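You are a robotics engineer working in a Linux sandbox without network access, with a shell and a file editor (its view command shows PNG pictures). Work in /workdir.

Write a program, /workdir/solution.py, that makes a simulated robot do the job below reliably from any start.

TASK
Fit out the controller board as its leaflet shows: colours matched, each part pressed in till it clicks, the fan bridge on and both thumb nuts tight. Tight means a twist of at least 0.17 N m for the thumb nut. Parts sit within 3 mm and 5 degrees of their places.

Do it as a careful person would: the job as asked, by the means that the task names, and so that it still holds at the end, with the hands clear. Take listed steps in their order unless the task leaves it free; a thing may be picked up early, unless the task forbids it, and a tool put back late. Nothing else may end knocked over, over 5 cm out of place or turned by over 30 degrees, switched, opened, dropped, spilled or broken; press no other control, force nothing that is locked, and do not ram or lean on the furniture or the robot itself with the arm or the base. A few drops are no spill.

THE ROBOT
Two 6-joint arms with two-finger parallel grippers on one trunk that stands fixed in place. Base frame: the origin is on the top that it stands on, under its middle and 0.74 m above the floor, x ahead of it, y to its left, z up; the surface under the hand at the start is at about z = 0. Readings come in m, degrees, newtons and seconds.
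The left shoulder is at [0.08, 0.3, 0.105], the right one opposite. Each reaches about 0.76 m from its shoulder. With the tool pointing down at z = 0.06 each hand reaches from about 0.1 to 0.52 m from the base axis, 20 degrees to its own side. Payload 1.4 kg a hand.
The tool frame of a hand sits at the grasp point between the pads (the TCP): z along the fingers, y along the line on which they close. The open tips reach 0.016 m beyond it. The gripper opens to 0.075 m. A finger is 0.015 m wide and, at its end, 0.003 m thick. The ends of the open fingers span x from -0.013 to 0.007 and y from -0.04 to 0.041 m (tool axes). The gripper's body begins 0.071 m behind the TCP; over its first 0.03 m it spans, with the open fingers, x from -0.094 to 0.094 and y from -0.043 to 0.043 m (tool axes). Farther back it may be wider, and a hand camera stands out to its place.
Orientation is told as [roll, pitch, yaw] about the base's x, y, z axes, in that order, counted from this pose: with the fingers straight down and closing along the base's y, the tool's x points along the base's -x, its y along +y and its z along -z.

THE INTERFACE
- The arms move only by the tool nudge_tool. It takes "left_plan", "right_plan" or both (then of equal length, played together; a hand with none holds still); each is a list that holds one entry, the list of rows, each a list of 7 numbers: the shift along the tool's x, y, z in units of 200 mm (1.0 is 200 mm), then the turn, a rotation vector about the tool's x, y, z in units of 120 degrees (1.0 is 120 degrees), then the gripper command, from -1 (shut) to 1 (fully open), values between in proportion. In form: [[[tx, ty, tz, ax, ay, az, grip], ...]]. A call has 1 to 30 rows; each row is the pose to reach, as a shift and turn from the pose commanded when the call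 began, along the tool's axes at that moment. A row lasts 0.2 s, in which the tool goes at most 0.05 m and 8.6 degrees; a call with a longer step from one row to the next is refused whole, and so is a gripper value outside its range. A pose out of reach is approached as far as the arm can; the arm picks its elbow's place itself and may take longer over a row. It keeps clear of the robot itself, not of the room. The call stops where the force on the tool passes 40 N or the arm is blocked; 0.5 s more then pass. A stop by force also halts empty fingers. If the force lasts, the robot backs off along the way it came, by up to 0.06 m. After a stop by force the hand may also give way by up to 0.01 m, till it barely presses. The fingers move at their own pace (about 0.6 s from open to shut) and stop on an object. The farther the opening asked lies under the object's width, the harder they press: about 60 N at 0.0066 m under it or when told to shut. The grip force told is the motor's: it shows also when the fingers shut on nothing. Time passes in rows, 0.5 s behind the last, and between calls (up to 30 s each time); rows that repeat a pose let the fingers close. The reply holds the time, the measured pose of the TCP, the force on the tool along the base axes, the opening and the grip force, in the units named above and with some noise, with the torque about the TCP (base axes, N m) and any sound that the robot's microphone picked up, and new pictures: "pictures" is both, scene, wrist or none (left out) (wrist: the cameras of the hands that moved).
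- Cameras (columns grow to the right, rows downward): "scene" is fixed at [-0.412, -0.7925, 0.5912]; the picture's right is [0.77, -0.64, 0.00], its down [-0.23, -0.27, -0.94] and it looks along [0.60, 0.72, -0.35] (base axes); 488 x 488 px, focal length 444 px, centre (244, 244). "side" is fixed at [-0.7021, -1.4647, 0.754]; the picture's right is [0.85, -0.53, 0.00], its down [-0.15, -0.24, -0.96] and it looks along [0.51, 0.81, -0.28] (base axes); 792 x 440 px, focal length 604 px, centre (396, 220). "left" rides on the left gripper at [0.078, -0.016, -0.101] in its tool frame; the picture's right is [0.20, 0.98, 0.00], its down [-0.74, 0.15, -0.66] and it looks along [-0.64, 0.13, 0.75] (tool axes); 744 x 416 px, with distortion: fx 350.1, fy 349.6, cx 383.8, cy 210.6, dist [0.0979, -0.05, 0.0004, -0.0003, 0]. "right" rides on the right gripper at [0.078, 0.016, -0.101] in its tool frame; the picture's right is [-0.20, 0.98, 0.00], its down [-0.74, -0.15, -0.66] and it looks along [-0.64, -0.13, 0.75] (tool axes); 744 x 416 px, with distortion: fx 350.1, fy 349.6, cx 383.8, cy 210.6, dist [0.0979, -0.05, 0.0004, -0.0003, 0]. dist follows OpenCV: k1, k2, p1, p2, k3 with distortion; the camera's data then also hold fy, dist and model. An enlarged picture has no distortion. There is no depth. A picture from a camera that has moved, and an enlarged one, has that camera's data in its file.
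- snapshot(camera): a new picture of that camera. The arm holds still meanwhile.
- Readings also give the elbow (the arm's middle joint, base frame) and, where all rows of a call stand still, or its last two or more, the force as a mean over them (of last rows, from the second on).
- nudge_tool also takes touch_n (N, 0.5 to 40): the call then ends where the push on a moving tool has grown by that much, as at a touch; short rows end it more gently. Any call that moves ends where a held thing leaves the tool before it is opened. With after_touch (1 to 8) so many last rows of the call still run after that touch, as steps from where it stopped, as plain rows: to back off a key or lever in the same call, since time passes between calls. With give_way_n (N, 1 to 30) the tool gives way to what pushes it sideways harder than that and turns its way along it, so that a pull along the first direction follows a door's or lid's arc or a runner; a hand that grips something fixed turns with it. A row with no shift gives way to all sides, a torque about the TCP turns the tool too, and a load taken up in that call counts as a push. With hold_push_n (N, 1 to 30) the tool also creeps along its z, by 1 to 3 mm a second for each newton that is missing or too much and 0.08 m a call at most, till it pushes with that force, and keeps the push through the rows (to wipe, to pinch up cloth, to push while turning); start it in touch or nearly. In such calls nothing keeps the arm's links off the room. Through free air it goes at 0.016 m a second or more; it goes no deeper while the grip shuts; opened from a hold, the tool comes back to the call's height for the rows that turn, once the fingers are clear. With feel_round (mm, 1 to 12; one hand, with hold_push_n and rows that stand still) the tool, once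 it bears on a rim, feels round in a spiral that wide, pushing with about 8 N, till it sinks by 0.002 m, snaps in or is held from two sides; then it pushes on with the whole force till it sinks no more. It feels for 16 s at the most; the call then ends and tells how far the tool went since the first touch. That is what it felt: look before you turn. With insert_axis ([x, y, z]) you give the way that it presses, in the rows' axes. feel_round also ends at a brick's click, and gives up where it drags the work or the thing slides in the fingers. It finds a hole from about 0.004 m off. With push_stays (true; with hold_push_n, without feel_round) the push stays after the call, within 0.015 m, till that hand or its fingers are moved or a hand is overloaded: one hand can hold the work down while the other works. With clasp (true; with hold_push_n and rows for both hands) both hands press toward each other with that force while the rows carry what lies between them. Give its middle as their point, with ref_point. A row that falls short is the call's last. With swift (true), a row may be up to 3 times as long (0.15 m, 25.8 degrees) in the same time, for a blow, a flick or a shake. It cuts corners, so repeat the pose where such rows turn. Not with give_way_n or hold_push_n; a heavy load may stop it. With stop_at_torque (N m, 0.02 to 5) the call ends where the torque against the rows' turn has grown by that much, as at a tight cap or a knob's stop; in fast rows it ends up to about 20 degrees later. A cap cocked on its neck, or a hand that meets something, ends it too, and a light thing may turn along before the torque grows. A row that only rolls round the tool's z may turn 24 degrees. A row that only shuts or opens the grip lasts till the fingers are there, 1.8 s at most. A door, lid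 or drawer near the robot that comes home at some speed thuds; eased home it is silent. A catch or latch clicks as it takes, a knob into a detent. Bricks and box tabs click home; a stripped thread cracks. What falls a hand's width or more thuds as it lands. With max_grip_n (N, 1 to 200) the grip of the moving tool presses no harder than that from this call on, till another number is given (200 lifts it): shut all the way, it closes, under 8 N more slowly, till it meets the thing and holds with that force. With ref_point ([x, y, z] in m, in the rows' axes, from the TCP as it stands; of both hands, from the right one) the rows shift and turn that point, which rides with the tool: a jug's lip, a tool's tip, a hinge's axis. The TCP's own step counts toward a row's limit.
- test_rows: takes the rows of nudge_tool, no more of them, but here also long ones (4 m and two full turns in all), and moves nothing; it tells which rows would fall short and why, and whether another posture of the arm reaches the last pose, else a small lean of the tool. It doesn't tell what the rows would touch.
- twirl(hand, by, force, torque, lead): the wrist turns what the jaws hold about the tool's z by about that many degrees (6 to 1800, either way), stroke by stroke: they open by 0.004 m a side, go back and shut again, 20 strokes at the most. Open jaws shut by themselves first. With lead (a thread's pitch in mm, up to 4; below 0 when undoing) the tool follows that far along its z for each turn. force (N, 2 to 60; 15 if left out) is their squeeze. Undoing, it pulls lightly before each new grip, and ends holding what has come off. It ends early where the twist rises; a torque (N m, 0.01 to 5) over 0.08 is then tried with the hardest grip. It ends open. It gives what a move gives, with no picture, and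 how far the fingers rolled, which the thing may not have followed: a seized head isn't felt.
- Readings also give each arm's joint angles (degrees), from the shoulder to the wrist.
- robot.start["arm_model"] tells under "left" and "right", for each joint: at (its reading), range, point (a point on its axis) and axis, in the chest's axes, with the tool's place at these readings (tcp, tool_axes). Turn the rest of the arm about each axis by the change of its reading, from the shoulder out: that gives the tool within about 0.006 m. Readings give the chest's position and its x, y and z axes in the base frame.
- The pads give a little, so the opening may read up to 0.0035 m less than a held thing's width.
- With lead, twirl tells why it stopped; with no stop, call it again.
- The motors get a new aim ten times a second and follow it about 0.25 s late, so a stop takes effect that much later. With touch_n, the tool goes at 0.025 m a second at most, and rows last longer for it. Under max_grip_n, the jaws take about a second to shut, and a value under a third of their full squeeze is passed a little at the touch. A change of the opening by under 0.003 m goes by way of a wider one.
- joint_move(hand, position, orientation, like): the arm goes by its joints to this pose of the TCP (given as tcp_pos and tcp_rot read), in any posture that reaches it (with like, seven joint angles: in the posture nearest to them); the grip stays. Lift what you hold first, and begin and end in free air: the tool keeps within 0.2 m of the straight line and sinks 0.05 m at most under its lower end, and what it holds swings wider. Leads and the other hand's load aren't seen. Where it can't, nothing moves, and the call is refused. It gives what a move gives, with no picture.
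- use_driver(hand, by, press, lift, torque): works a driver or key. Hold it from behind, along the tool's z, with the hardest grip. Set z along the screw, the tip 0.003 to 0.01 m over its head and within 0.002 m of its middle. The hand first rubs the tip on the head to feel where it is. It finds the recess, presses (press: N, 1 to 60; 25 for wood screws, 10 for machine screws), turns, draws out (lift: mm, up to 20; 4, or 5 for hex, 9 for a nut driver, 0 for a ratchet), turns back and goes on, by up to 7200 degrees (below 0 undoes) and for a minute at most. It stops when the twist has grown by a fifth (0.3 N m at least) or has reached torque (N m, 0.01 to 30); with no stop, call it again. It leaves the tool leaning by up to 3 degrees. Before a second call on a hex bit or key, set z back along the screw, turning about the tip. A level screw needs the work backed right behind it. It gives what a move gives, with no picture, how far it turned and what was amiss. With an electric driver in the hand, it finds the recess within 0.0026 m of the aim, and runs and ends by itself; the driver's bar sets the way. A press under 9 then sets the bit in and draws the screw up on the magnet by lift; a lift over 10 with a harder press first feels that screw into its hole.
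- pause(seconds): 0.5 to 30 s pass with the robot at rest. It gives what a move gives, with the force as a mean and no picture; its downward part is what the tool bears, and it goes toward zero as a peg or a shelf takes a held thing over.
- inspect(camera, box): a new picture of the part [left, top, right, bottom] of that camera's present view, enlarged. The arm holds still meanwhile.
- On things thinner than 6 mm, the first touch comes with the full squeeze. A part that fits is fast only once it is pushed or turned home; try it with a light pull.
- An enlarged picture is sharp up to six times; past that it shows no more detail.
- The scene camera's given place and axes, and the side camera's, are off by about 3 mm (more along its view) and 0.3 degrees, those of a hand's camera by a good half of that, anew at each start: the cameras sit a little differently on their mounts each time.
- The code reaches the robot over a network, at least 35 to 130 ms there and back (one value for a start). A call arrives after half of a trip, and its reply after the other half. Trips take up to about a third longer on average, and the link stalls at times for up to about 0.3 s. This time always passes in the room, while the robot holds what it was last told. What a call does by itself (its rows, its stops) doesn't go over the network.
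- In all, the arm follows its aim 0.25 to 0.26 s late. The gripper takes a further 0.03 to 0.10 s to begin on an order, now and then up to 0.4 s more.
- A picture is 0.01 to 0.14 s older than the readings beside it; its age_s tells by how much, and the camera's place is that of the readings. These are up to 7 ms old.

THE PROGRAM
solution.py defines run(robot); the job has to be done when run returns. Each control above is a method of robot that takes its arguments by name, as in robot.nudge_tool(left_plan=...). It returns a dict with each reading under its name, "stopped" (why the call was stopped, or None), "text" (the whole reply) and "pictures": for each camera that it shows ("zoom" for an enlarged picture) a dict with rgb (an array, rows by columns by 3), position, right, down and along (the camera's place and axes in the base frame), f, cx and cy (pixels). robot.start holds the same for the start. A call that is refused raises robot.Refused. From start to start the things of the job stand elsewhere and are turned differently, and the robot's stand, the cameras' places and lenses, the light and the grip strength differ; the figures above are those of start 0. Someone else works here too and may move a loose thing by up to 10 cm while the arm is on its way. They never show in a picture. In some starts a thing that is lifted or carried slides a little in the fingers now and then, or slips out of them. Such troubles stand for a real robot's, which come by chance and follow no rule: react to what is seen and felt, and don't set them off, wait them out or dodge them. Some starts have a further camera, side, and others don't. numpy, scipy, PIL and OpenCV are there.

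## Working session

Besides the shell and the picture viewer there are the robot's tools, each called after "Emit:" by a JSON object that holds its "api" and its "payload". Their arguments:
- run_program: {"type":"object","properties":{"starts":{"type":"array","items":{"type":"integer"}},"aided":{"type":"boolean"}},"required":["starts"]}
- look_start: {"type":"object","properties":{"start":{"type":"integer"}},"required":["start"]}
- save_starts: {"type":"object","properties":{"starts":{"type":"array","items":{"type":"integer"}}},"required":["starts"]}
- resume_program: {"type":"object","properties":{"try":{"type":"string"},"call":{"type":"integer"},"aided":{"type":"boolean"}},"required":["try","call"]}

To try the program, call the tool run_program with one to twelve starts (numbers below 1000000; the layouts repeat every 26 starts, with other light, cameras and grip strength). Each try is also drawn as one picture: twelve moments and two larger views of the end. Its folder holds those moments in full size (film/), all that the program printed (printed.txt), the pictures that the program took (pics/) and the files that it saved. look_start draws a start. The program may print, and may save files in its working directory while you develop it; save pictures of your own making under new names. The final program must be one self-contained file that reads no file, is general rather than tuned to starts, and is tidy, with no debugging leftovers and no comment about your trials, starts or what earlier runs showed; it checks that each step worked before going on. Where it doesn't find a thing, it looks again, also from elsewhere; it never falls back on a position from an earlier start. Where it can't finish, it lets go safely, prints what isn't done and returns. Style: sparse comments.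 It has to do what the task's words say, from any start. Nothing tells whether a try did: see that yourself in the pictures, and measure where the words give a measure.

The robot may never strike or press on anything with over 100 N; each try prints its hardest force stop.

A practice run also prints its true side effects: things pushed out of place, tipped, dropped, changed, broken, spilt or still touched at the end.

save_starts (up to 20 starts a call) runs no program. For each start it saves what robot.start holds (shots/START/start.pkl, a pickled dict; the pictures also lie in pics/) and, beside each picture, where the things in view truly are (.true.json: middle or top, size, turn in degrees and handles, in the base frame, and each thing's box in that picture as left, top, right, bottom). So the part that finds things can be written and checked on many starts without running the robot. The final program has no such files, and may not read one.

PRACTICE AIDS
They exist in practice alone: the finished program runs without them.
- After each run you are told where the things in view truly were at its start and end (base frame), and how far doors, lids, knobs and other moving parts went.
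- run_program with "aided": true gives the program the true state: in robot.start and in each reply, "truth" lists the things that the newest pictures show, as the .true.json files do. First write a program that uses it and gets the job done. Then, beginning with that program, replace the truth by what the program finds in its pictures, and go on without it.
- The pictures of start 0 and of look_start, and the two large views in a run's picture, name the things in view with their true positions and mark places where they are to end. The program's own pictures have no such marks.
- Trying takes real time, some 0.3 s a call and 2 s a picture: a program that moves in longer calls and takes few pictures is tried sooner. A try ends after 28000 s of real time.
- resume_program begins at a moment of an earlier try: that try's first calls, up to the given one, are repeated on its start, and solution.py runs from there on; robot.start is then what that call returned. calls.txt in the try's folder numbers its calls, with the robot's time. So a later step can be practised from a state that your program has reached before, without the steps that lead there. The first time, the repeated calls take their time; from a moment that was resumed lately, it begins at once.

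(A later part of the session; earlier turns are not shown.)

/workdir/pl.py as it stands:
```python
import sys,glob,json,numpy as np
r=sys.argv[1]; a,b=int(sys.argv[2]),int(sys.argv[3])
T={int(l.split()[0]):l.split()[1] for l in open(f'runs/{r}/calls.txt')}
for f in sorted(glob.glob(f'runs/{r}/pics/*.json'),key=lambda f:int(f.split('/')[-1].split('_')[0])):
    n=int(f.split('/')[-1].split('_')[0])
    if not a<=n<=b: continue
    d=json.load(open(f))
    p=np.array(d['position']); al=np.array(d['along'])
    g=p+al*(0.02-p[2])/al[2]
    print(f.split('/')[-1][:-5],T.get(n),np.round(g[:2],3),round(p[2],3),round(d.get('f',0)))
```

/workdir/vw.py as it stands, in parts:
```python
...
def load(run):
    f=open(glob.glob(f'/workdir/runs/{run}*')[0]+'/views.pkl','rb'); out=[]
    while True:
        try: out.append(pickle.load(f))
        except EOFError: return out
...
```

Emit:
{"api": "run_program", "payload": {"starts": [140,141,142,143,144,161]}}

```text
start 140: the program ran to its end; ended at 1575 s after 676 calls; force stops 0; side effects: none; picture: runs/050_start140/film.png
truly, at the start (base frame, m): fan bridge middle [0.424, -0.088, 0.007], turned -87.0 degrees; red driver module middle [0.399, 0.181, 0.011], turned -18.0 degrees; red heat sink middle [0.439, 0.069, 0.009], turned 150.0 degrees; blue driver module middle [0.247, 0.128, 0.011], turned -117.0 degrees; blue heat sink middle [0.379, 0.1, 0.009], turned -27.0 degrees; yellow driver module middle [0.452, 0.169, 0.011], turned -39.0 degrees; yellow heat sink middle [0.315, 0.099, 0.009], turned 106.0 degrees; purple driver module middle [0.214, -0.184, 0.011], turned -124.0 degrees; purple heat sink middle [0.159, 0.088, 0.009], turned -119.0 degrees; terminal block middle [0.17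, -0.031, 0.011], turned -164.0 degrees; terminal block middle [0.174, -0.104, 0.011], turned 165.0 degrees; terminal block middle [0.38, -0.41, 0.011], turned -116.0 degrees; terminal block middle [0.266, -0.268, 0.011], turned -122.0 degrees; processor module middle [0.501, -0.062, 0.01], turned -87.0 degrees; relay middle [0.468, -0.232, 0.016], turned -106.0 degrees; red fuse middle [0.512, -0.342, 0.015], turned 67.0 degrees
truly, at the end (base frame, m): fan bridge middle [0.368, -0.101, 0.057], turned -90.0 degrees; red driver module middle [0.367, -0.031, 0.023], turned -90.0 degrees; red heat sink middle [0.372, -0.031, 0.039], turned 90.0 degrees; blue driver module middle [0.367, -0.077, 0.023], turned -90.0 degrees; blue heat sink middle [0.372, -0.077, 0.039], turned -90.0 degrees; yellow driver module middle [0.367, -0.123, 0.023], turned -91.0 degrees; yellow heat sink middle [0.372, -0.123, 0.039], turned 90.0 degrees; purple driver module middle [0.367, -0.169, 0.023], turned -90.0 degrees; terminal block middle [0.271, -0.031, 0.023], turned -90.0 degrees; terminal block middle [0.271, -0.169, 0.023], turned -90.0 degrees; terminal block middle [0.271, -0.123, 0.023], turned -90.0 degrees; processor module middle [0.315, -0.034, 0.022], turned -90.0 degrees; relay middle [0.315, -0.096, 0.028], turned -90.0 degrees; red fuse middle [0.315, -0.138, 0.026], turned -90.0 degrees; blue fuse middle [0.315, -0.166, 0.026], turned -90.0 degrees; yellow fuse middle [0.315, -0.194, 0.026], turned -90.0 degrees

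start 141: the program ran to its end; ended at 1694 s after 724 calls; force stops 0; side effects: none; picture: runs/050_start141/film.png
truly, at the start (base frame, m): fan bridge middle [0.453, 0.075, 0.007], turned -86.0 degrees; red driver module middle [0.426, 0.4, 0.011], turned -109.0 degrees; red heat sink middle [0.225, 0.382, 0.009], turned -47.0 degrees; blue driver module middle [0.334, 0.339, 0.011], turned -25.0 degrees; blue heat sink middle [0.361, 0.405, 0.009], turned -173.0 degrees; yellow driver module middle [0.454, 0.307, 0.011], turned -108.0 degrees; yellow heat sink middle [0.236, 0.003, 0.009], turned 172.0 degrees; purple driver module middle [0.155, 0.07, 0.011], turned 164.0 degrees; purple heat sink middle [0.391, 0.261, 0.009], turned 50.0 degrees; terminal block middle [0.106, -0.063, 0.011], turned -17.0 degrees; terminal block middle [0.486, -0.068, 0.011], turned -92.0 degrees; terminal block middle [0.285, -0.069, 0.011], turned -174.0 degrees; terminal block middle [0.244, -0.059, 0.011], turned 180.0 degrees; processor module middle [0.236, 0.274, 0.01], turned -89.0 degrees; relay middle [0.481, -0.131, 0.016], turned 59.0 degrees; red fuse middle [0.36, -0.069, 0.015], turned -47.0 degrees
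truly, at the end (base frame, m): fan bridge middle [0.367, 0.1, 0.057], turned -90.0 degrees; red driver module middle [0.367, 0.169, 0.023], turned -90.0 degrees; red heat sink middle [0.372, 0.169, 0.039], turned -90.0 degrees; blue driver module middle [0.367, 0.123, 0.023], turned -90.0 degrees; yellow driver module middle [0.367, 0.077, 0.023], turned -90.0 degrees; yellow heat sink middle [0.372, 0.077, 0.039], turned 90.0 degrees; purple driver module middle [0.367, 0.031, 0.023], turned -90.0 degrees; terminal block middle [0.271, 0.123, 0.023], turned -89.0 degrees; terminal block middle [0.271, 0.077, 0.023], turned -90.0 degrees; terminal block middle [0.271, 0.031, 0.023], turned -90.0 degrees; terminal block middle [0.271, 0.169, 0.023], turned -90.0 degrees; processor module middle [0.315, 0.166, 0.022], turned -90.0 degrees; relay middle [0.315, 0.104, 0.028], turned -90.0 degrees; red fuse middle [0.315, 0.062, 0.026], turned 90.0 degrees; blue fuse middle [0.315, 0.034, 0.026], turned -89.0 degrees; yellow fuse middle [0.315, 0.006, 0.026], turned 90.0 degrees

start 142: the program ran to its end; ended at 1670 s after 733 calls; force stops 0; side effects: none; picture: runs/050_start142/film.png
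truly, at the start (base frame, m): fan bridge middle [0.464, -0.044, 0.007], turned -89.0 degrees; red driver module middle [0.304, 0.073, 0.011], turned -178.0 degrees; red heat sink middle [0.402, 0.196, 0.009], turned -113.0 degrees; blue driver module middle [0.217, -0.013, 0.011], turned -32.0 degrees; blue heat sink middle [0.232, 0.067, 0.009], turned 81.0 degrees; yellow driver module middle [0.451, 0.116, 0.011], turned 116.0 degrees; yellow heat sink middle [0.124, -0.061, 0.009], turned 30.0 degrees; purple driver module middle [0.404, 0.042, 0.011], turned 147.0 degrees; purple heat sink middle [0.514, -0.08, 0.009], turned -170.0 degrees; terminal block middle [0.271, -0.248, 0.011], turned 131.0 degrees; terminal block middle [0.226, -0.117, 0.011], turned 65.0 degrees; terminal block middle [0.481, -0.273, 0.011], turned 117.0 degrees; terminal block middle [0.362, -0.422, 0.011], turned 35.0 degrees; processor module middle [0.513, -0.015, 0.01], turned -90.0 degrees; relay middle [0.199, -0.171, 0.016], turned 111.0 degrees; red fuse middle [0.159, -0.313, 0.015], turned 38.0 degrees
truly, at the end (base frame, m): fan bridge middle [0.367, -0.1, 0.057], turned -90.0 degrees; red driver module middle [0.367, -0.031, 0.023], turned -90.0 degrees; red heat sink middle [0.372, -0.031, 0.039], turned -90.0 degrees; blue driver module middle [0.367, -0.077, 0.023], turned -90.0 degrees; blue heat sink middle [0.372, -0.077, 0.039], turned 90.0 degrees; yellow driver module middle [0.367, -0.123, 0.023], turned -90.0 degrees; yellow heat sink middle [0.372, -0.123, 0.039], turned 90.0 degrees; purple driver module middle [0.367, -0.169, 0.023], turned -90.0 degrees; purple heat sink middle [0.372, -0.169, 0.039], turned -90.0 degrees; terminal block middle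 [0.271, -0.077, 0.023], turned -90.0 degrees; terminal block middle [0.271, -0.031, 0.023], turned -89.0 degrees; terminal block middle [0.271, -0.123, 0.023], turned -90.0 degrees; terminal block middle [0.271, -0.169, 0.023], turned -90.0 degrees; processor module middle [0.315, -0.034, 0.022], turned -90.0 degrees; relay middle [0.315, -0.096, 0.028], turned -90.0 degrees; red fuse middle [0.315, -0.138, 0.026], turned 90.0 degrees

start 143: the program ran to its end; ended at 1510 s after 604 calls; force stops 0; side effects: none; picture: runs/050_start143/film.png
truly, at the start (base frame, m): fan bridge middle [0.461, 0.232, 0.007], turned 88.0 degrees; red heat sink middle [0.332, 0.499, 0.009], turned -108.0 degrees; blue driver module middle [0.225, 0.116, 0.011], turned 80.0 degrees; blue heat sink middle [0.432, 0.407, 0.009], turned 60.0 degrees; yellow driver module middle [0.371, 0.378, 0.011], turned 2.0 degrees; yellow heat sink middle [0.303, 0.383, 0.009], turned -4.0 degrees; purple driver module middle [0.458, 0.502, 0.011], turned 73.0 degrees; purple heat sink middle [0.229, 0.345, 0.009], turned -178.0 degrees; terminal block middle [0.414, 0.041, 0.011], turned 76.0 degrees; terminal block middle [0.413, 0.267, 0.011], turned -122.0 degrees; terminal block middle [0.221, 0.032, 0.011], turned 146.0 degrees; terminal block middle [0.481, -0.124, 0.011], turned 104.0 degrees; processor module middle [0.39, 0.456, 0.01], turned -9.0 degrees; relay middle [0.424, -0.026, 0.016], turned -56.0 degrees; red fuse middle [0.331, 0.019, 0.015], turned -154.0 degrees; blue fuse middle [0.123, -0.104, 0.015], turned 139.0 degrees
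truly, at the end (base frame, m): fan bridge middle [0.366, 0.201, 0.057], turned -90.0 degrees; red driver module middle [0.367, 0.269, 0.023], turned -90.0 degrees; blue driver module middle [0.367, 0.223, 0.023], turned -91.0 degrees; yellow driver module middle [0.367, 0.177, 0.023], turned -90.0 degrees; yellow heat sink middle [0.372, 0.177, 0.039], turned -90.0 degrees; purple driver module middle [0.367, 0.131, 0.023], turned -90.0 degrees; purple heat sink middle [0.372, 0.131, 0.039], turned -90.0 degrees; terminal block middle [0.271, 0.223, 0.023], turned -90.0 degrees; terminal block middle [0.271, 0.269, 0.023], turned -90.0 degrees; terminal block middle [0.271, 0.177, 0.023], turned -90.0 degrees; terminal block middle [0.271, 0.131, 0.023], turned -90.0 degrees; processor module middle [0.315, 0.266, 0.022], turned -90.0 degrees; relay middle [0.315, 0.204, 0.028], turned -90.0 degrees; red fuse middle [0.315, 0.162, 0.026], turned 90.0 degrees; blue fuse middle [0.315, 0.134, 0.026], turned -89.0 degrees; yellow fuse middle [0.315, 0.106, 0.026], turned -90.0 degrees

start 144: the program ran to its end; ended at 1412 s after 562 calls; force stops 0; side effects: none; picture: runs/050_start144/film.png
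truly, at the start (base frame, m): fan bridge middle [0.192, 0.227, 0.007], turned -82.0 degrees; red driver module middle [0.259, 0.447, 0.011], turned 165.0 degrees; red heat sink middle [0.129, 0.31, 0.009], turned 147.0 degrees; blue driver module middle [0.251, 0.563, 0.011], turned 176.0 degrees; blue heat sink middle [0.291, 0.528, 0.009], turned -117.0 degrees; yellow driver module middle [0.451, 0.591, 0.011], turned -106.0 degrees; yellow heat sink middle [0.196, 0.562, 0.009], turned 76.0 degrees; purple heat sink middle [0.49, 0.403, 0.009], turned -1.0 degrees; terminal block middle [0.409, 0.322, 0.011], turned -85.0 degrees; terminal block middle [0.502, 0.046, 0.011], turned -84.0 degrees; terminal block middle [0.185, -0.006, 0.011], turned -58.0 degrees; terminal block middle [0.447, 0.292, 0.011], turned -131.0 degrees; processor module middle [0.44, 0.508, 0.01], turned 12.0 degrees; relay middle [0.454, 0.219, 0.016], turned 105.0 degrees; red fuse middle [0.121, 0.061, 0.015], turned -127.0 degrees; blue fuse middle [0.453, 0.149, 0.015], turned -130.0 degrees
truly, at the end (base frame, m): fan bridge middle [0.367, 0.299, 0.057], turned -90.0 degrees; red driver module middle [0.367, 0.369, 0.023], turned -91.0 degrees; blue driver module middle [0.367, 0.323, 0.023], turned -90.0 degrees; yellow driver module middle [0.367, 0.277, 0.023], turned -91.0 degrees; purple driver module middle [0.367, 0.231, 0.023], turned -90.0 degrees; terminal block middle [0.271, 0.369, 0.023], turned -90.0 degrees; terminal block middle [0.271, 0.277, 0.023], turned -91.0 degrees; terminal block middle [0.271, 0.231, 0.023], turned -90.0 degrees; terminal block middle [0.271, 0.323, 0.023], turned -90.0 degrees; processor module middle [0.315, 0.366, 0.022],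 turned -90.0 degrees; relay middle [0.315, 0.304, 0.028], turned -90.0 degrees; red fuse middle [0.315, 0.262, 0.026], turned -90.0 degrees; blue fuse middle [0.315, 0.234, 0.026], turned -90.0 degrees; yellow fuse middle [0.315, 0.206, 0.026], turned -90.0 degrees; thumb nut middle [0.367, 0.198, 0.06], turned 104.0 degrees; thumb nut middle [0.367, 0.402, 0.06], turned 64.0 degrees

start 161: the program ran to its end; ended at 1457 s after 604 calls; force stops 0; side effects: none; picture: runs/050_start161/film.png
truly, at the start (base frame, m): fan bridge middle [0.473, 0.132, 0.007], turned -75.0 degrees; red driver module middle [0.371, 0.283, 0.011], turned -158.0 degrees; red heat sink middle [0.506, 0.313, 0.009], turned 105.0 degrees; blue driver module middle [0.309, -0.078, 0.011], turned -59.0 degrees; blue heat sink middle [0.294, 0.401, 0.009], turned -99.0 degrees; yellow driver module middle [0.18, 0.333, 0.011], turned 89.0 degrees; yellow heat sink middle [0.29, 0.267, 0.009], turned -28.0 degrees; purple driver module middle [0.153, 0.048, 0.011], turned 53.0 degrees; purple heat sink middle [0.149, 0.258, 0.009], turned 123.0 degrees; terminal block middle [0.402, -0.06, 0.011], turned 157.0 degrees; terminal block middle [0.564, -0.159, 0.011], turned -121.0 degrees; terminal block middle [0.21, 0.077, 0.011], turned -19.0 degrees; terminal block middle [0.217, -0.01, 0.011], turned 57.0 degrees; processor module middle [0.458, -0.124, 0.01], turned -155.0 degrees; relay middle [0.45, 0.386, 0.016], turned -47.0 degrees; red fuse middle [0.174, -0.032, 0.015], turned -33.0 degrees
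truly, at the end (base frame, m): fan bridge middle [0.366, 0.101, 0.057], turned -90.0 degrees; red driver module middle [0.367, 0.169, 0.023], turned -90.0 degrees; blue driver module middle [0.367, 0.123, 0.023], turned -90.0 degrees; yellow driver module middle [0.367, 0.077, 0.023], turned -89.0 degrees; yellow heat sink middle [0.372, 0.077, 0.039], turned -90.0 degrees; purple driver module middle [0.367, 0.031, 0.023], turned -90.0 degrees; purple heat sink middle [0.372, 0.031, 0.039], turned 90.0 degrees; terminal block middle [0.271, 0.077, 0.023], turned -90.0 degrees; terminal block middle [0.271, 0.031, 0.023], turned -90.0 degrees; terminal block middle [0.271, 0.169, 0.023], turned -90.0 degrees; terminal block middle [0.271, 0.123, 0.023], turned -90.0 degrees; processor module middle [0.315, 0.166, 0.022], turned -90.0 degrees; relay middle [0.315, 0.104, 0.028], turned -90.0 degrees; red fuse middle [0.315, 0.062, 0.026], turned 90.0 degrees; blue fuse middle [0.315, 0.034, 0.026], turned -90.0 degrees; yellow fuse middle [0.315, 0.006, 0.026], turned 90.0 degrees
```

```bash
cd /workdir; ls runs/050_start140/film; cat > ends.py <<'E'
import sys,glob,cv2,json,numpy as np
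rows=[]
for d in sorted(glob.glob(f'runs/{sys.argv[1]}_start*')):
    fs=sorted(glob.glob(d+'/pics/*.json'),key=lambda f:int(f.split('/')[-1].split('_')[0]))
    ov=[f for f in fs if 'zoom' in f and 600<json.load(open(f))['f']<800]
    pick=ov[-3:-1]+[fs[-1]]; row=[]
    for f in pick:
        im=cv2.imread(f[:-4]+'png')[::-1,::-1]; im=cv2.resize(im,(480,268),interpolation=cv2.INTER_AREA).copy()
        cv2.putText(im,d[-3:]+' '+f.split('/')[-1][:-5],(4,18),0,.6,(0,255,255),2); row.append(im)
    rows.append(np.hstack(row))
cv2.imwrite('v/a.png',np.vstack(rows))
E
python ends.py 050; cat runs/050_start*/printed.txt
```

```text
00_0s.png
01_42s.png
02_100s.png
03_176s.png
04_255s.png
05_362s.png
06_562s.png
07_781s.png
08_1029s.png
09_1204s.png
10_1414s.png
11_1575s.png
```

View /workdir/v/a.png

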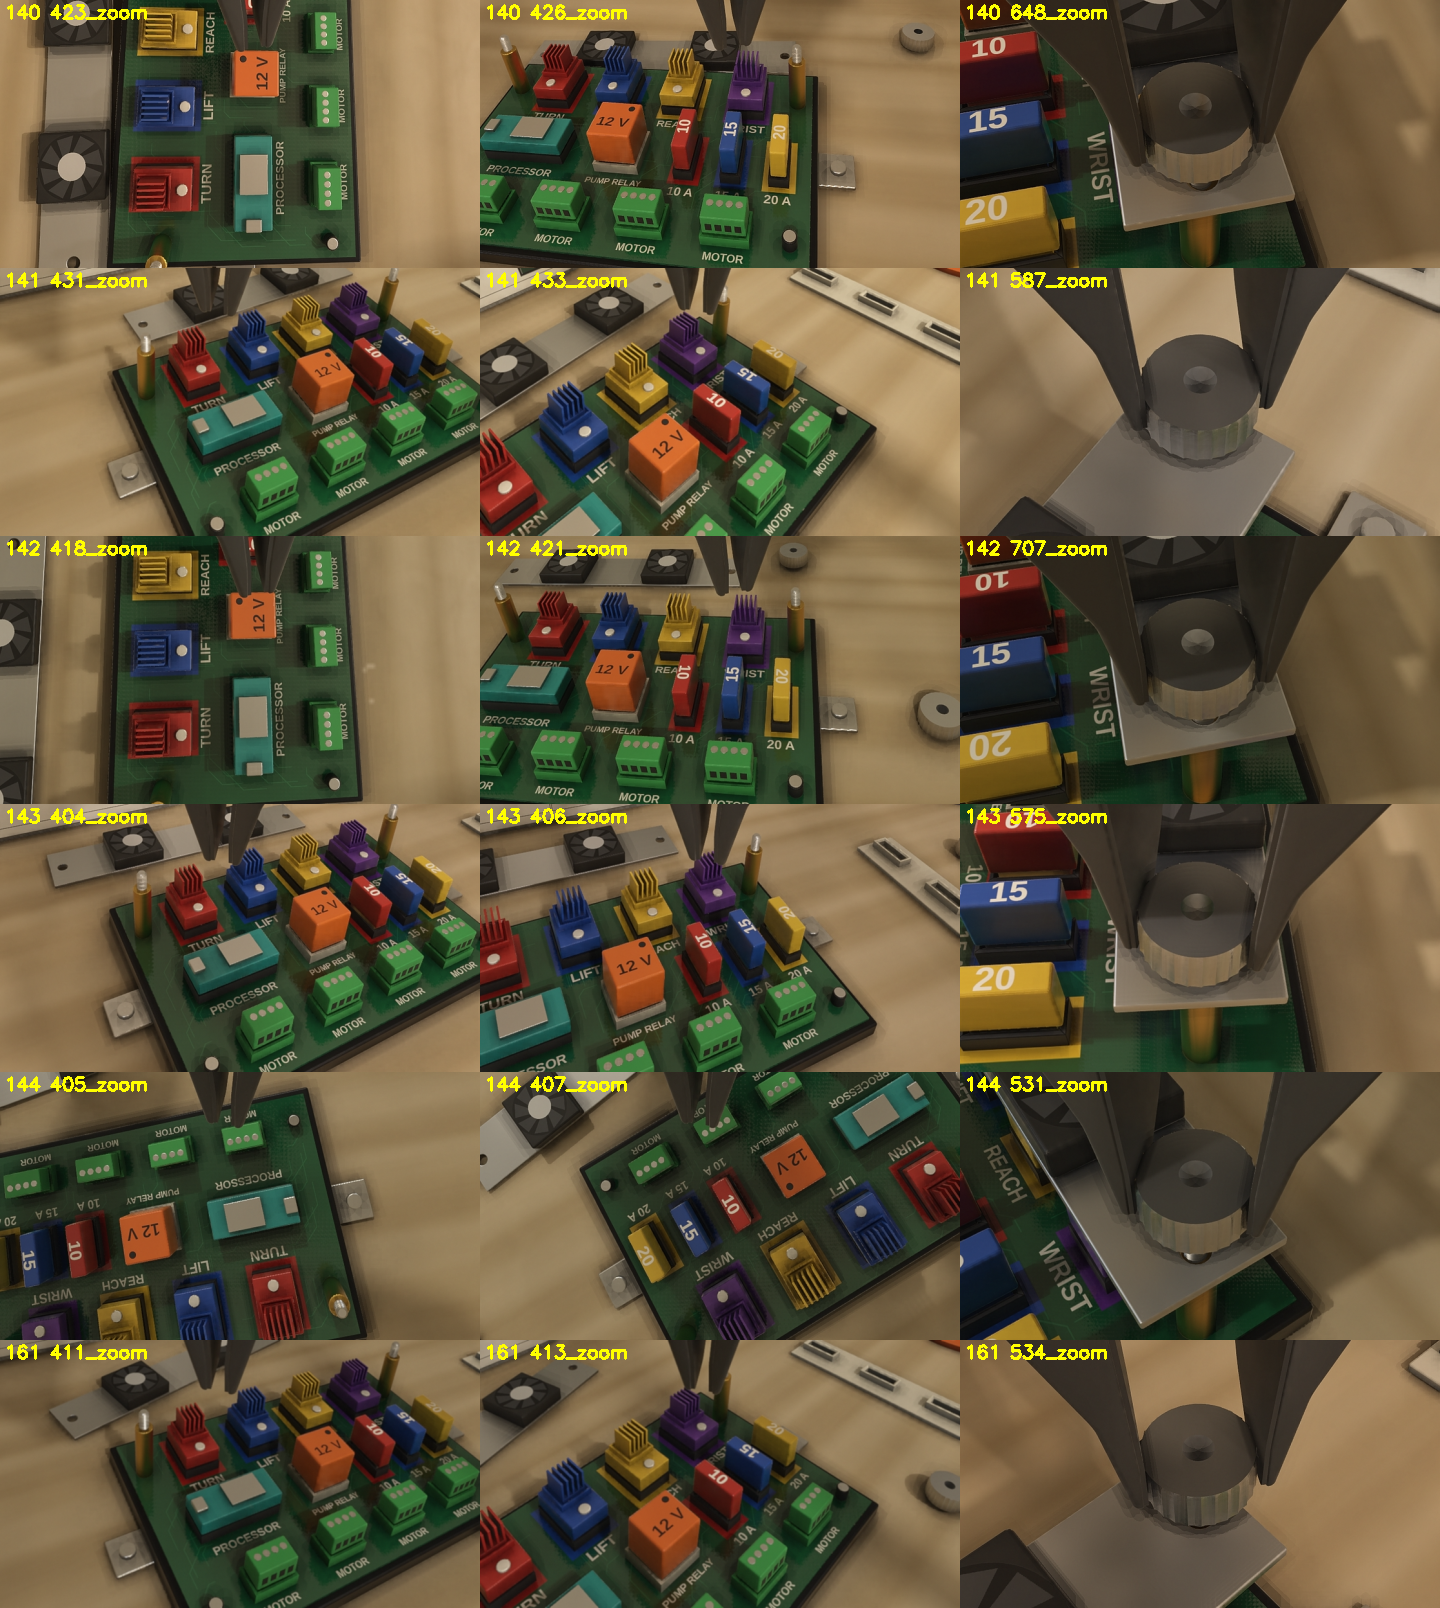

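Emit:
{"api": "run_program", "payload": {"starts": [145,146,147,148,149,150]}}

```text
start 145: the program ran to its end; ended at 1482 s after 616 calls; force stops 0; side effects: none; picture: runs/051_start145/film.png
truly, at the start (base frame, m): fan bridge middle [0.447, 0.134, 0.007], turned -92.0 degrees; red driver module middle [0.257, 0.369, 0.011], turned -11.0 degrees; red heat sink middle [0.269, 0.26, 0.009], turned 60.0 degrees; blue driver module middle [0.228, 0.045, 0.011], turned -166.0 degrees; blue heat sink middle [0.398, 0.372, 0.009], turned -87.0 degrees; yellow driver module middle [0.178, 0.354, 0.011], turned -60.0 degrees; yellow heat sink middle [0.231, 0.182, 0.009], turned -35.0 degrees; purple driver module middle [0.467, 0.354, 0.011], turned 42.0 degrees; purple heat sink middle [0.341, 0.318, 0.009], turned 154.0 degrees; terminal block middle [0.265, -0.067, 0.011], turned -166.0 degrees; terminal block middle [0.501, 0.147, 0.011], turned 85.0 degrees; terminal block middle [0.193, -0.036, 0.011], turned 54.0 degrees; terminal block middle [0.397, -0.08, 0.011], turned -30.0 degrees; processor module middle [0.365, 0.231, 0.011], turned -163.0 degrees; relay middle [0.385, 0.321, 0.016], turned -105.0 degrees; red fuse middle [0.102, 0.001, 0.015], turned 103.0 degrees
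truly, at the end (base frame, m): fan bridge middle [0.366, 0.1, 0.057], turned -90.0 degrees; red driver module middle [0.367, 0.169, 0.023], turned -90.0 degrees; red heat sink middle [0.372, 0.169, 0.039], turned 90.0 degrees; blue driver module middle [0.367, 0.123, 0.023], turned -90.0 degrees; blue heat sink middle [0.372, 0.123, 0.039], turned -90.0 degrees; yellow heat sink middle [0.372, 0.077, 0.039], turned -90.0 degrees; purple driver module middle [0.367, 0.031, 0.023], turned -90.0 degrees; purple heat sink middle [0.372, 0.031, 0.039], turned 90.0 degrees; terminal block middle [0.271, 0.077, 0.023], turned -90.0 degrees; terminal block middle [0.271, 0.169, 0.023], turned -90.0 degrees; terminal block middle [0.271, 0.123, 0.023], turned -90.0 degrees; terminal block middle [0.271, 0.031, 0.023], turned -90.0 degrees; processor module middle [0.315, 0.166, 0.022], turned -90.0 degrees; relay middle [0.315, 0.104, 0.028], turned -90.0 degrees; red fuse middle [0.315, 0.062, 0.026], turned 91.0 degrees; blue fuse middle [0.315, 0.034, 0.026], turned 90.0 degrees

start 146: the program ran to its end; ended at 1348 s after 544 calls; force stops 0; side effects: none; picture: runs/051_start146/film.png
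truly, at the start (base frame, m): fan bridge middle [0.446, 0.309, 0.007], turned -88.0 degrees; red driver module middle [0.365, 0.487, 0.011], turned 174.0 degrees; blue driver module middle [0.166, 0.273, 0.011], turned 117.0 degrees; blue heat sink middle [0.5, 0.632, 0.009], turned -1.0 degrees; yellow driver module middle [0.125, 0.431, 0.011], turned -100.0 degrees; yellow heat sink middle [0.186, 0.335, 0.009], turned -11.0 degrees; purple driver module middle [0.281, 0.492, 0.011], turned -102.0 degrees; purple heat sink middle [0.147, 0.49, 0.009], turned 158.0 degrees; terminal block middle [0.145, 0.224, 0.011], turned 111.0 degrees; terminal block middle [0.5, 0.129, 0.011], turned 111.0 degrees; terminal block middle [0.483, 0.044, 0.011], turned -64.0 degrees; terminal block middle [0.073, 0.022, 0.011], turned -9.0 degrees; processor module middle [0.44, 0.477, 0.01], turned 127.0 degrees; relay middle [0.502, 0.245, 0.016], turned -150.0 degrees; red fuse middle [0.274, 0.126, 0.015], turned 60.0 degrees; blue fuse middle [0.363, -0.002, 0.015], turned 42.0 degrees
truly, at the end (base frame, m): fan bridge middle [0.366, 0.3, 0.057], turned 90.0 degrees; red driver module middle [0.367, 0.369, 0.023], turned -90.0 degrees; blue driver module middle [0.367, 0.323, 0.023], turned -90.0 degrees; blue heat sink middle [0.372, 0.323, 0.039], turned 90.0 degrees; yellow driver module middle [0.367, 0.277, 0.023], turned -90.0 degrees; yellow heat sink middle [0.372, 0.277, 0.039], turned -90.0 degrees; purple driver module middle [0.367, 0.231, 0.023], turned -90.0 degrees; purple heat sink middle [0.372, 0.231, 0.039], turned 90.0 degrees; terminal block middle [0.271, 0.369, 0.023], turned -90.0 degrees; terminal block middle [0.271, 0.323, 0.023], turned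 -90.0 degrees; terminal block middle [0.271, 0.277, 0.023], turned -90.0 degrees; terminal block middle [0.271, 0.231, 0.023], turned -90.0 degrees; processor module middle [0.315, 0.366, 0.022], turned -90.0 degrees; relay middle [0.315, 0.304, 0.028], turned -90.0 degrees; red fuse middle [0.315, 0.262, 0.026], turned 90.0 degrees; blue fuse middle [0.315, 0.234, 0.026], turned -90.0 degrees

start 147: the program ran to its end; ended at 1492 s after 608 calls; force stops 0; side effects: none; picture: runs/051_start147/film.png
truly, at the start (base frame, m): fan bridge middle [0.44, -0.089, 0.007], turned -100.0 degrees; red driver module middle [0.122, 0.027, 0.011], turned -113.0 degrees; red heat sink middle [0.21, 0.216, 0.009], turned -50.0 degrees; blue driver module middle [0.376, 0.14, 0.011], turned 127.0 degrees; yellow driver module middle [0.275, 0.059, 0.011], turned 16.0 degrees; yellow heat sink middle [0.316, 0.091, 0.009], turned -166.0 degrees; purple driver module middle [0.151, -0.09, 0.011], turned -173.0 degrees; purple heat sink middle [0.078, -0.031, 0.009], turned -178.0 degrees; terminal block middle [0.183, 0.012, 0.011], turned -44.0 degrees; terminal block middle [0.203, -0.302, 0.011], turned -63.0 degrees; terminal block middle [0.511, -0.2, 0.011], turned 63.0 degrees; terminal block middle [0.305, -0.403, 0.011], turned -51.0 degrees; processor module middle [0.444, 0.08, 0.01], turned -88.0 degrees; relay middle [0.567, -0.337, 0.016], turned 130.0 degrees; red fuse middle [0.155, -0.191, 0.015], turned 2.0 degrees; blue fuse middle [0.48, -0.283, 0.015], turned 50.0 degrees
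truly, at the end (base frame, m): fan bridge middle [0.366, -0.1, 0.057], turned -90.0 degrees; red driver module middle [0.367, -0.031, 0.023], turned -90.0 degrees; red heat sink middle [0.372, -0.031, 0.039], turned 90.0 degrees; blue driver module middle [0.367, -0.077, 0.023], turned -90.0 degrees; blue heat sink middle [0.372, -0.077, 0.039], turned -90.0 degrees; yellow driver module middle [0.367, -0.123, 0.023], turned -90.0 degrees; yellow heat sink middle [0.372, -0.123, 0.039], turned -90.0 degrees; purple driver module middle [0.367, -0.169, 0.023], turned -90.0 degrees; purple heat sink middle [0.372, -0.169, 0.039], turned 90.0 degrees; terminal block middle [0.271, -0.031, 0.023], turned -90.0 degrees; terminal block middle [0.271, -0.123, 0.023], turned -90.0 degrees; terminal block middle [0.271, -0.077, 0.023], turned -90.0 degrees; terminal block middle [0.271, -0.169, 0.023], turned -90.0 degrees; processor module middle [0.315, -0.034, 0.022], turned -90.0 degrees; relay middle [0.315, -0.096, 0.028], turned -90.0 degrees; red fuse middle [0.315, -0.138, 0.026], turned 90.0 degrees

start 148: the program ran to its end; ended at 1955 s after 824 calls; force stops 0; side effects: none; picture: runs/051_start148/film.png
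truly, at the start (base frame, m): fan bridge middle [0.179, 0.129, 0.007], turned 71.0 degrees; red driver module middle [0.535, 0.255, 0.011], turned 134.0 degrees; red heat sink middle [0.351, 0.267, 0.009], turned -102.0 degrees; blue driver module middle [0.378, 0.212, 0.011], turned 89.0 degrees; blue heat sink middle [0.42, 0.335, 0.009], turned 136.0 degrees; yellow driver module middle [0.494, 0.037, 0.011], turned 18.0 degrees; yellow heat sink middle [0.425, 0.015, 0.009], turned 159.0 degrees; purple driver module middle [0.489, -0.099, 0.011], turned -73.0 degrees; purple heat sink middle [0.304, 0.176, 0.009], turned 22.0 degrees; terminal block middle [0.124, -0.081, 0.011], turned -79.0 degrees; terminal block middle [0.385, -0.128, 0.011], turned 89.0 degrees; terminal block middle [0.123, -0.138, 0.011], turned 118.0 degrees; terminal block middle [0.192, -0.202, 0.011], turned -87.0 degrees; processor module middle [0.427, 0.072, 0.01], turned 98.0 degrees; relay middle [0.435, -0.138, 0.016], turned -84.0 degrees; red fuse middle [0.274, -0.171, 0.015], turned 13.0 degrees
truly, at the end (base frame, m): fan bridge middle [0.366, 0.001, 0.057], turned 90.0 degrees; red driver module middle [0.367, 0.069, 0.023], turned -90.0 degrees; red heat sink middle [0.372, 0.069, 0.039], turned -90.0 degrees; blue driver module middle [0.367, 0.023, 0.023], turned -90.0 degrees; blue heat sink middle [0.372, 0.023, 0.039], turned 90.0 degrees; yellow driver module middle [0.367, -0.023, 0.023], turned -90.0 degrees; yellow heat sink middle [0.372, -0.023, 0.039], turned -90.0 degrees; purple driver module middle [0.367, -0.069, 0.023], turned -90.0 degrees; purple heat sink middle [0.372, -0.069, 0.039], turned -89.0 degrees; terminal block middle [0.271, 0.069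, 0.023], turned -90.0 degrees; terminal block middle [0.271, 0.023, 0.023], turned -90.0 degrees; terminal block middle [0.271, -0.023, 0.023], turned -90.0 degrees; terminal block middle [0.271, -0.069, 0.023], turned -90.0 degrees; processor module middle [0.315, 0.066, 0.022], turned -90.0 degrees; relay middle [0.315, 0.004, 0.028], turned -90.0 degrees; red fuse middle [0.315, -0.038, 0.026], turned 90.0 degrees

start 149: the program ran to its end; ended at 2234 s after 947 calls; force stops 0; side effects: none; picture: runs/051_start149/film.png
truly, at the start (base frame, m): fan bridge middle [0.46, -0.106, 0.007], turned -93.0 degrees; red driver module middle [0.453, 0.199, 0.011], turned 116.0 degrees; blue driver module middle [0.173, 0.005, 0.011], turned -164.0 degrees; blue heat sink middle [0.31, 0.173, 0.009], turned -47.0 degrees; yellow driver module middle [0.492, 0.128, 0.011], turned -69.0 degrees; yellow heat sink middle [0.217, -0.131, 0.009], turned -148.0 degrees; purple driver module middle [0.248, 0.111, 0.011], turned -69.0 degrees; purple heat sink middle [0.273, 0.062, 0.009], turned 141.0 degrees; terminal block middle [0.123, -0.351, 0.011], turned 98.0 degrees; terminal block middle [0.443, -0.267, 0.011], turned -149.0 degrees; terminal block middle [0.287, -0.232, 0.011], turned 86.0 degrees; terminal block middle [0.223, -0.28, 0.011], turned 155.0 degrees; processor module middle [0.443, 0.053, 0.01], turned -81.0 degrees; relay middle [0.416, 0.148, 0.016], turned -124.0 degrees; red fuse middle [0.235, -0.236, 0.015], turned -92.0 degrees; blue fuse middle [0.419, -0.407, 0.015], turned 159.0 degrees
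truly, at the end (base frame, m): fan bridge middle [0.366, -0.1, 0.057], turned -90.0 degrees; red driver module middle [0.367, -0.031, 0.023], turned -90.0 degrees; red heat sink middle [0.094, 0.233, 0.009], turned 132.0 degrees; blue driver module middle [0.367, -0.077, 0.023], turned -90.0 degrees; purple driver module middle [0.367, -0.169, 0.023], turned -90.0 degrees; purple heat sink middle [0.372, -0.169, 0.039], turned 90.0 degrees; terminal block middle [0.271, -0.169, 0.023], turned -90.0 degrees; terminal block middle [0.271, -0.077, 0.023], turned -89.0 degrees; terminal block middle [0.271, -0.031, 0.023], turned -90.0 degrees; terminal block middle [0.271, -0.123, 0.023], turned -90.0 degrees; processor module middle [0.315, -0.034, 0.022], turned -90.0 degrees; relay middle [0.315, -0.096, 0.028], turned -90.0 degrees; red fuse middle [0.315, -0.138, 0.026], turned -90.0 degrees; blue fuse middle [0.315, -0.166, 0.026], turned 90.0 degrees; yellow fuse middle [0.315, -0.194, 0.026], turned 90.0 degrees; thumb nut middle [0.367, -0.202, 0.06], turned 81.0 degrees
Not done: red heat sink (it is not where it was).

start 150: the program ran to its end; ended at 1677 s after 706 calls; force stops 0; side effects: none; picture: runs/051_start150/film.png
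truly, at the start (base frame, m): fan bridge middle [0.452, -0.053, 0.007], turned -92.0 degrees; red driver module middle [0.373, 0.189, 0.011], turned 79.0 degrees; red heat sink middle [0.379, 0.142, 0.009], turned -52.0 degrees; blue driver module middle [0.23, -0.005, 0.011], turned -157.0 degrees; blue heat sink middle [0.348, 0.079, 0.009], turned -162.0 degrees; yellow driver module middle [0.511, 0.187, 0.011], turned -50.0 degrees; yellow heat sink middle [0.164, -0.036, 0.009], turned -86.0 degrees; purple driver module middle [0.09, 0.014, 0.011], turned 59.0 degrees; purple heat sink middle [0.232, 0.171, 0.009], turned -59.0 degrees; terminal block middle [0.333, -0.422, 0.011], turned 178.0 degrees; terminal block middle [0.471, -0.317, 0.011], turned -98.0 degrees; terminal block middle [0.183, -0.31, 0.011], turned -160.0 degrees; terminal block middle [0.503, -0.41, 0.011], turned 167.0 degrees; processor module middle [0.298, 0.12, 0.01], turned -59.0 degrees; relay middle [0.46, 0.203, 0.016], turned 115.0 degrees; red fuse middle [0.431, -0.342, 0.015], turned -56.0 degrees
truly, at the end (base frame, m): fan bridge middle [0.367, -0.099, 0.057], turned -90.0 degrees; red driver module middle [0.367, -0.031, 0.023], turned -90.0 degrees; red heat sink middle [0.372, -0.031, 0.039], turned -91.0 degrees; blue driver module middle [0.367, -0.077, 0.023], turned -90.0 degrees; blue heat sink middle [0.372, -0.077, 0.039], turned 91.0 degrees; yellow driver module middle [0.367, -0.123, 0.023], turned -90.0 degrees; yellow heat sink middle [0.372, -0.123, 0.039], turned -89.0 degrees; purple driver module middle [0.367, -0.169, 0.023], turned -90.0 degrees; purple heat sink middle [0.372, -0.169, 0.039], turned -90.0 degrees; terminal block middle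 [0.271, -0.169, 0.023], turned -90.0 degrees; terminal block middle [0.271, -0.077, 0.023], turned -90.0 degrees; terminal block middle [0.271, -0.031, 0.023], turned -89.0 degrees; terminal block middle [0.271, -0.123, 0.023], turned -90.0 degrees; processor module middle [0.315, -0.034, 0.022], turned -90.0 degrees; relay middle [0.315, -0.096, 0.028], turned -90.0 degrees; red fuse middle [0.315, -0.138, 0.026], turned -90.0 degrees
```

```bash
cd /workdir && cmp solution.py old/final_1555.py && echo same; python pl.py 051_start149 0 1000 | awk '$NF>0' | tr -d '[]' | awk '{dx=$3-0.094; dy=$4-0.233; if (dx*dx+dy*dy<0.15*0.15) print}' ; python pl.py 051_start149 95 300 | awk '{printf "%s | ", $0} NR%3==0{print ""}' | cut -c1-170
```

```text
same
191_zoom 424.8 0.163 0.182 0.143 1319
305_zoom 677.6 0.177 0.215 0.198 1634
096_right 212.1 [ 0.289 -0.177] 0.255 350 | 104_zoom 232.4 [0.479 0.171] 0.155 1010 | 110_zoom 243.0 [0.331 0.086] 0.145 815 | 
118_zoom 264.2 [0.386 0.148] 0.14 1007 | 125_zoom 278.6 [ 0.38 -0.09] 0.143 807 | 138_zoom 306.8 [0.209 0.006] 0.155 1046 | 
144_zoom 322.6 [ 0.374 -0.043] 0.15 833 | 156_zoom 350.6 [0.534 0.064] 0.126 985 | 162_zoom 371.4 [ 0.382 -0.204] 0.124 804 | 
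173_zoom 399.5 [0.239 0.163] 0.14 1034 | 179_zoom 408.8 [ 0.374 -0.122] 0.137 839 | 191_zoom 424.8 [0.163 0.182] 0.143 1319 | 
194_zoom 430.2 [0.251 0.179] 0.196 1613 | 199_right 436.7 [0.269 0.384] 0.24 350 | 201_right 438.6 [0.108 0.482] 0.2 350 | 
204_right 442.1 [0.317 0.347] 0.24 350 | 209_left 451.0 [0.31  0.528] 0.384 350 | 211_left 452.7 [0.395 0.342] 0.384 350 | 
213_left 454.5 [0.359 0.143] 0.385 350 | 215_left 456.2 [0.241 0.014] 0.385 350 | 220_left 476.0 [0.207 0.06 ] 0.382 350 | 
222_left 479.2 [0.307 0.168] 0.381 350 | 224_left 486.2 [0.343 0.308] 0.382 350 | 226_left 492.5 [0.303 0.449] 0.382 350 | 
232_right 506.6 [ 0.312 -0.528] 0.385 350 | 235_right 513.9 [ 0.396 -0.341] 0.384 350 | 237_right 517.4 [ 0.357 -0.142] 0.383 350 | 
239_right 521.5 [ 0.24  -0.016] 0.383 350 | 243_right 528.3 [ 0.208 -0.058] 0.381 350 | 245_right 535.8 [ 0.308 -0.165] 0.38 350 | 
247_right 539.3 [ 0.342 -0.307] 0.381 350 | 249_right 543.0 [ 0.301 -0.447] 0.382 350 | 255_zoom 555.5 [ 0.359 -0.618] 0.224 1766 | 
257_right 560.6 [ 0.358 -0.628] 0.266 350 | 260_right 569.9 [ 0.182 -0.495] 0.308 350 | 262_zoom 574.3 [ 0.204 -0.287] 0.199 1675 | 
269_left 588.3 [ 0.336 -0.433] 0.242 350 | 274_zoom 607.8 [ 0.288 -0.303] 0.201 1665 | 280_left 628.9 [ 0.281 -0.552] 0.204 350 | 
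285_zoom 639.8 [ 0.282 -0.307] 0.199 1655 | 290_left 650.8 [ 0.273 -0.543] 0.205 350 | 293_left 658.5 [ 0.554 -0.416] 0.205 350 | 
295_left 663.3 [ 0.468 -0.484] 0.198 350 | 297_zoom 665.3 [ 0.511 -0.081] 0.177 1625 | 299_left 667.2 [ 0.62  -0.044] 0.236 350 | 
```

View /workdir/runs/051_start149/film.png

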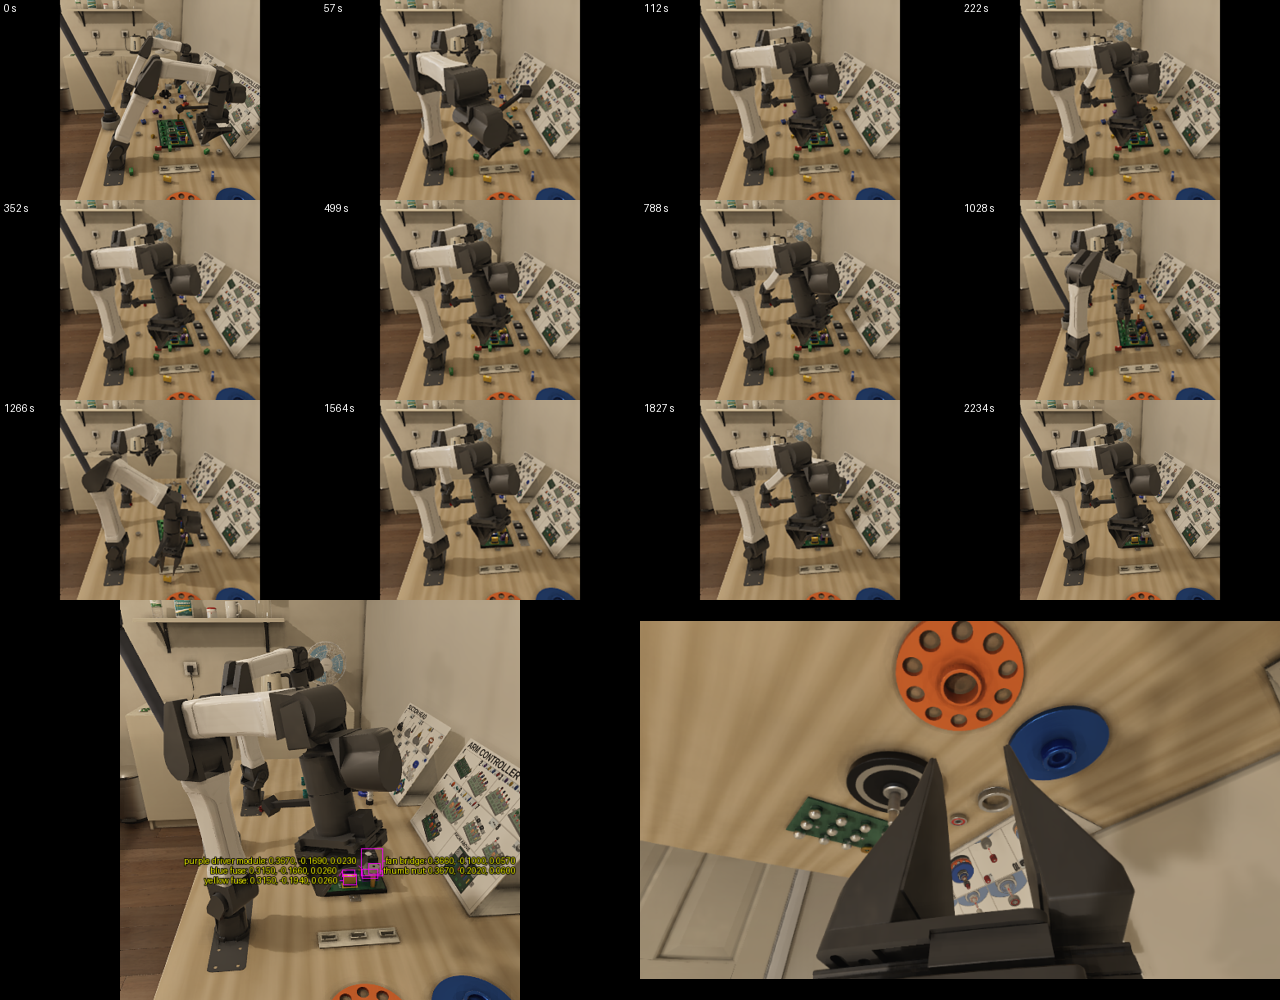

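```bash
cd /workdir && sed -n '/^def survey_parts/,/^def [a-z_]*(.*/p' src/f_find.py | head -70; grep -n "^def " src/f_find.py
```

```text
14:def level_grid(corner, cell, counts):
19:def suitability(rgb):
26:def colour_shares(view, points):
34:def best_views(views, point, radius, count):
99:def balance(shots):
115:def merged_shares(views, corner, cell, counts):
125:def peaks(response, spacing, least, count):
130:def fit_board(shot, guess, play):
145:def locate_board(shots):
161:def spots(shares, grid, kind):
170:def ribbing(views, pose):
178:def above_table(kind, pose, view):
184:def recognise(views, kind, spot, rests, others=(), former=None):
221:def recognise_perched(views, kind, middle, others):
```

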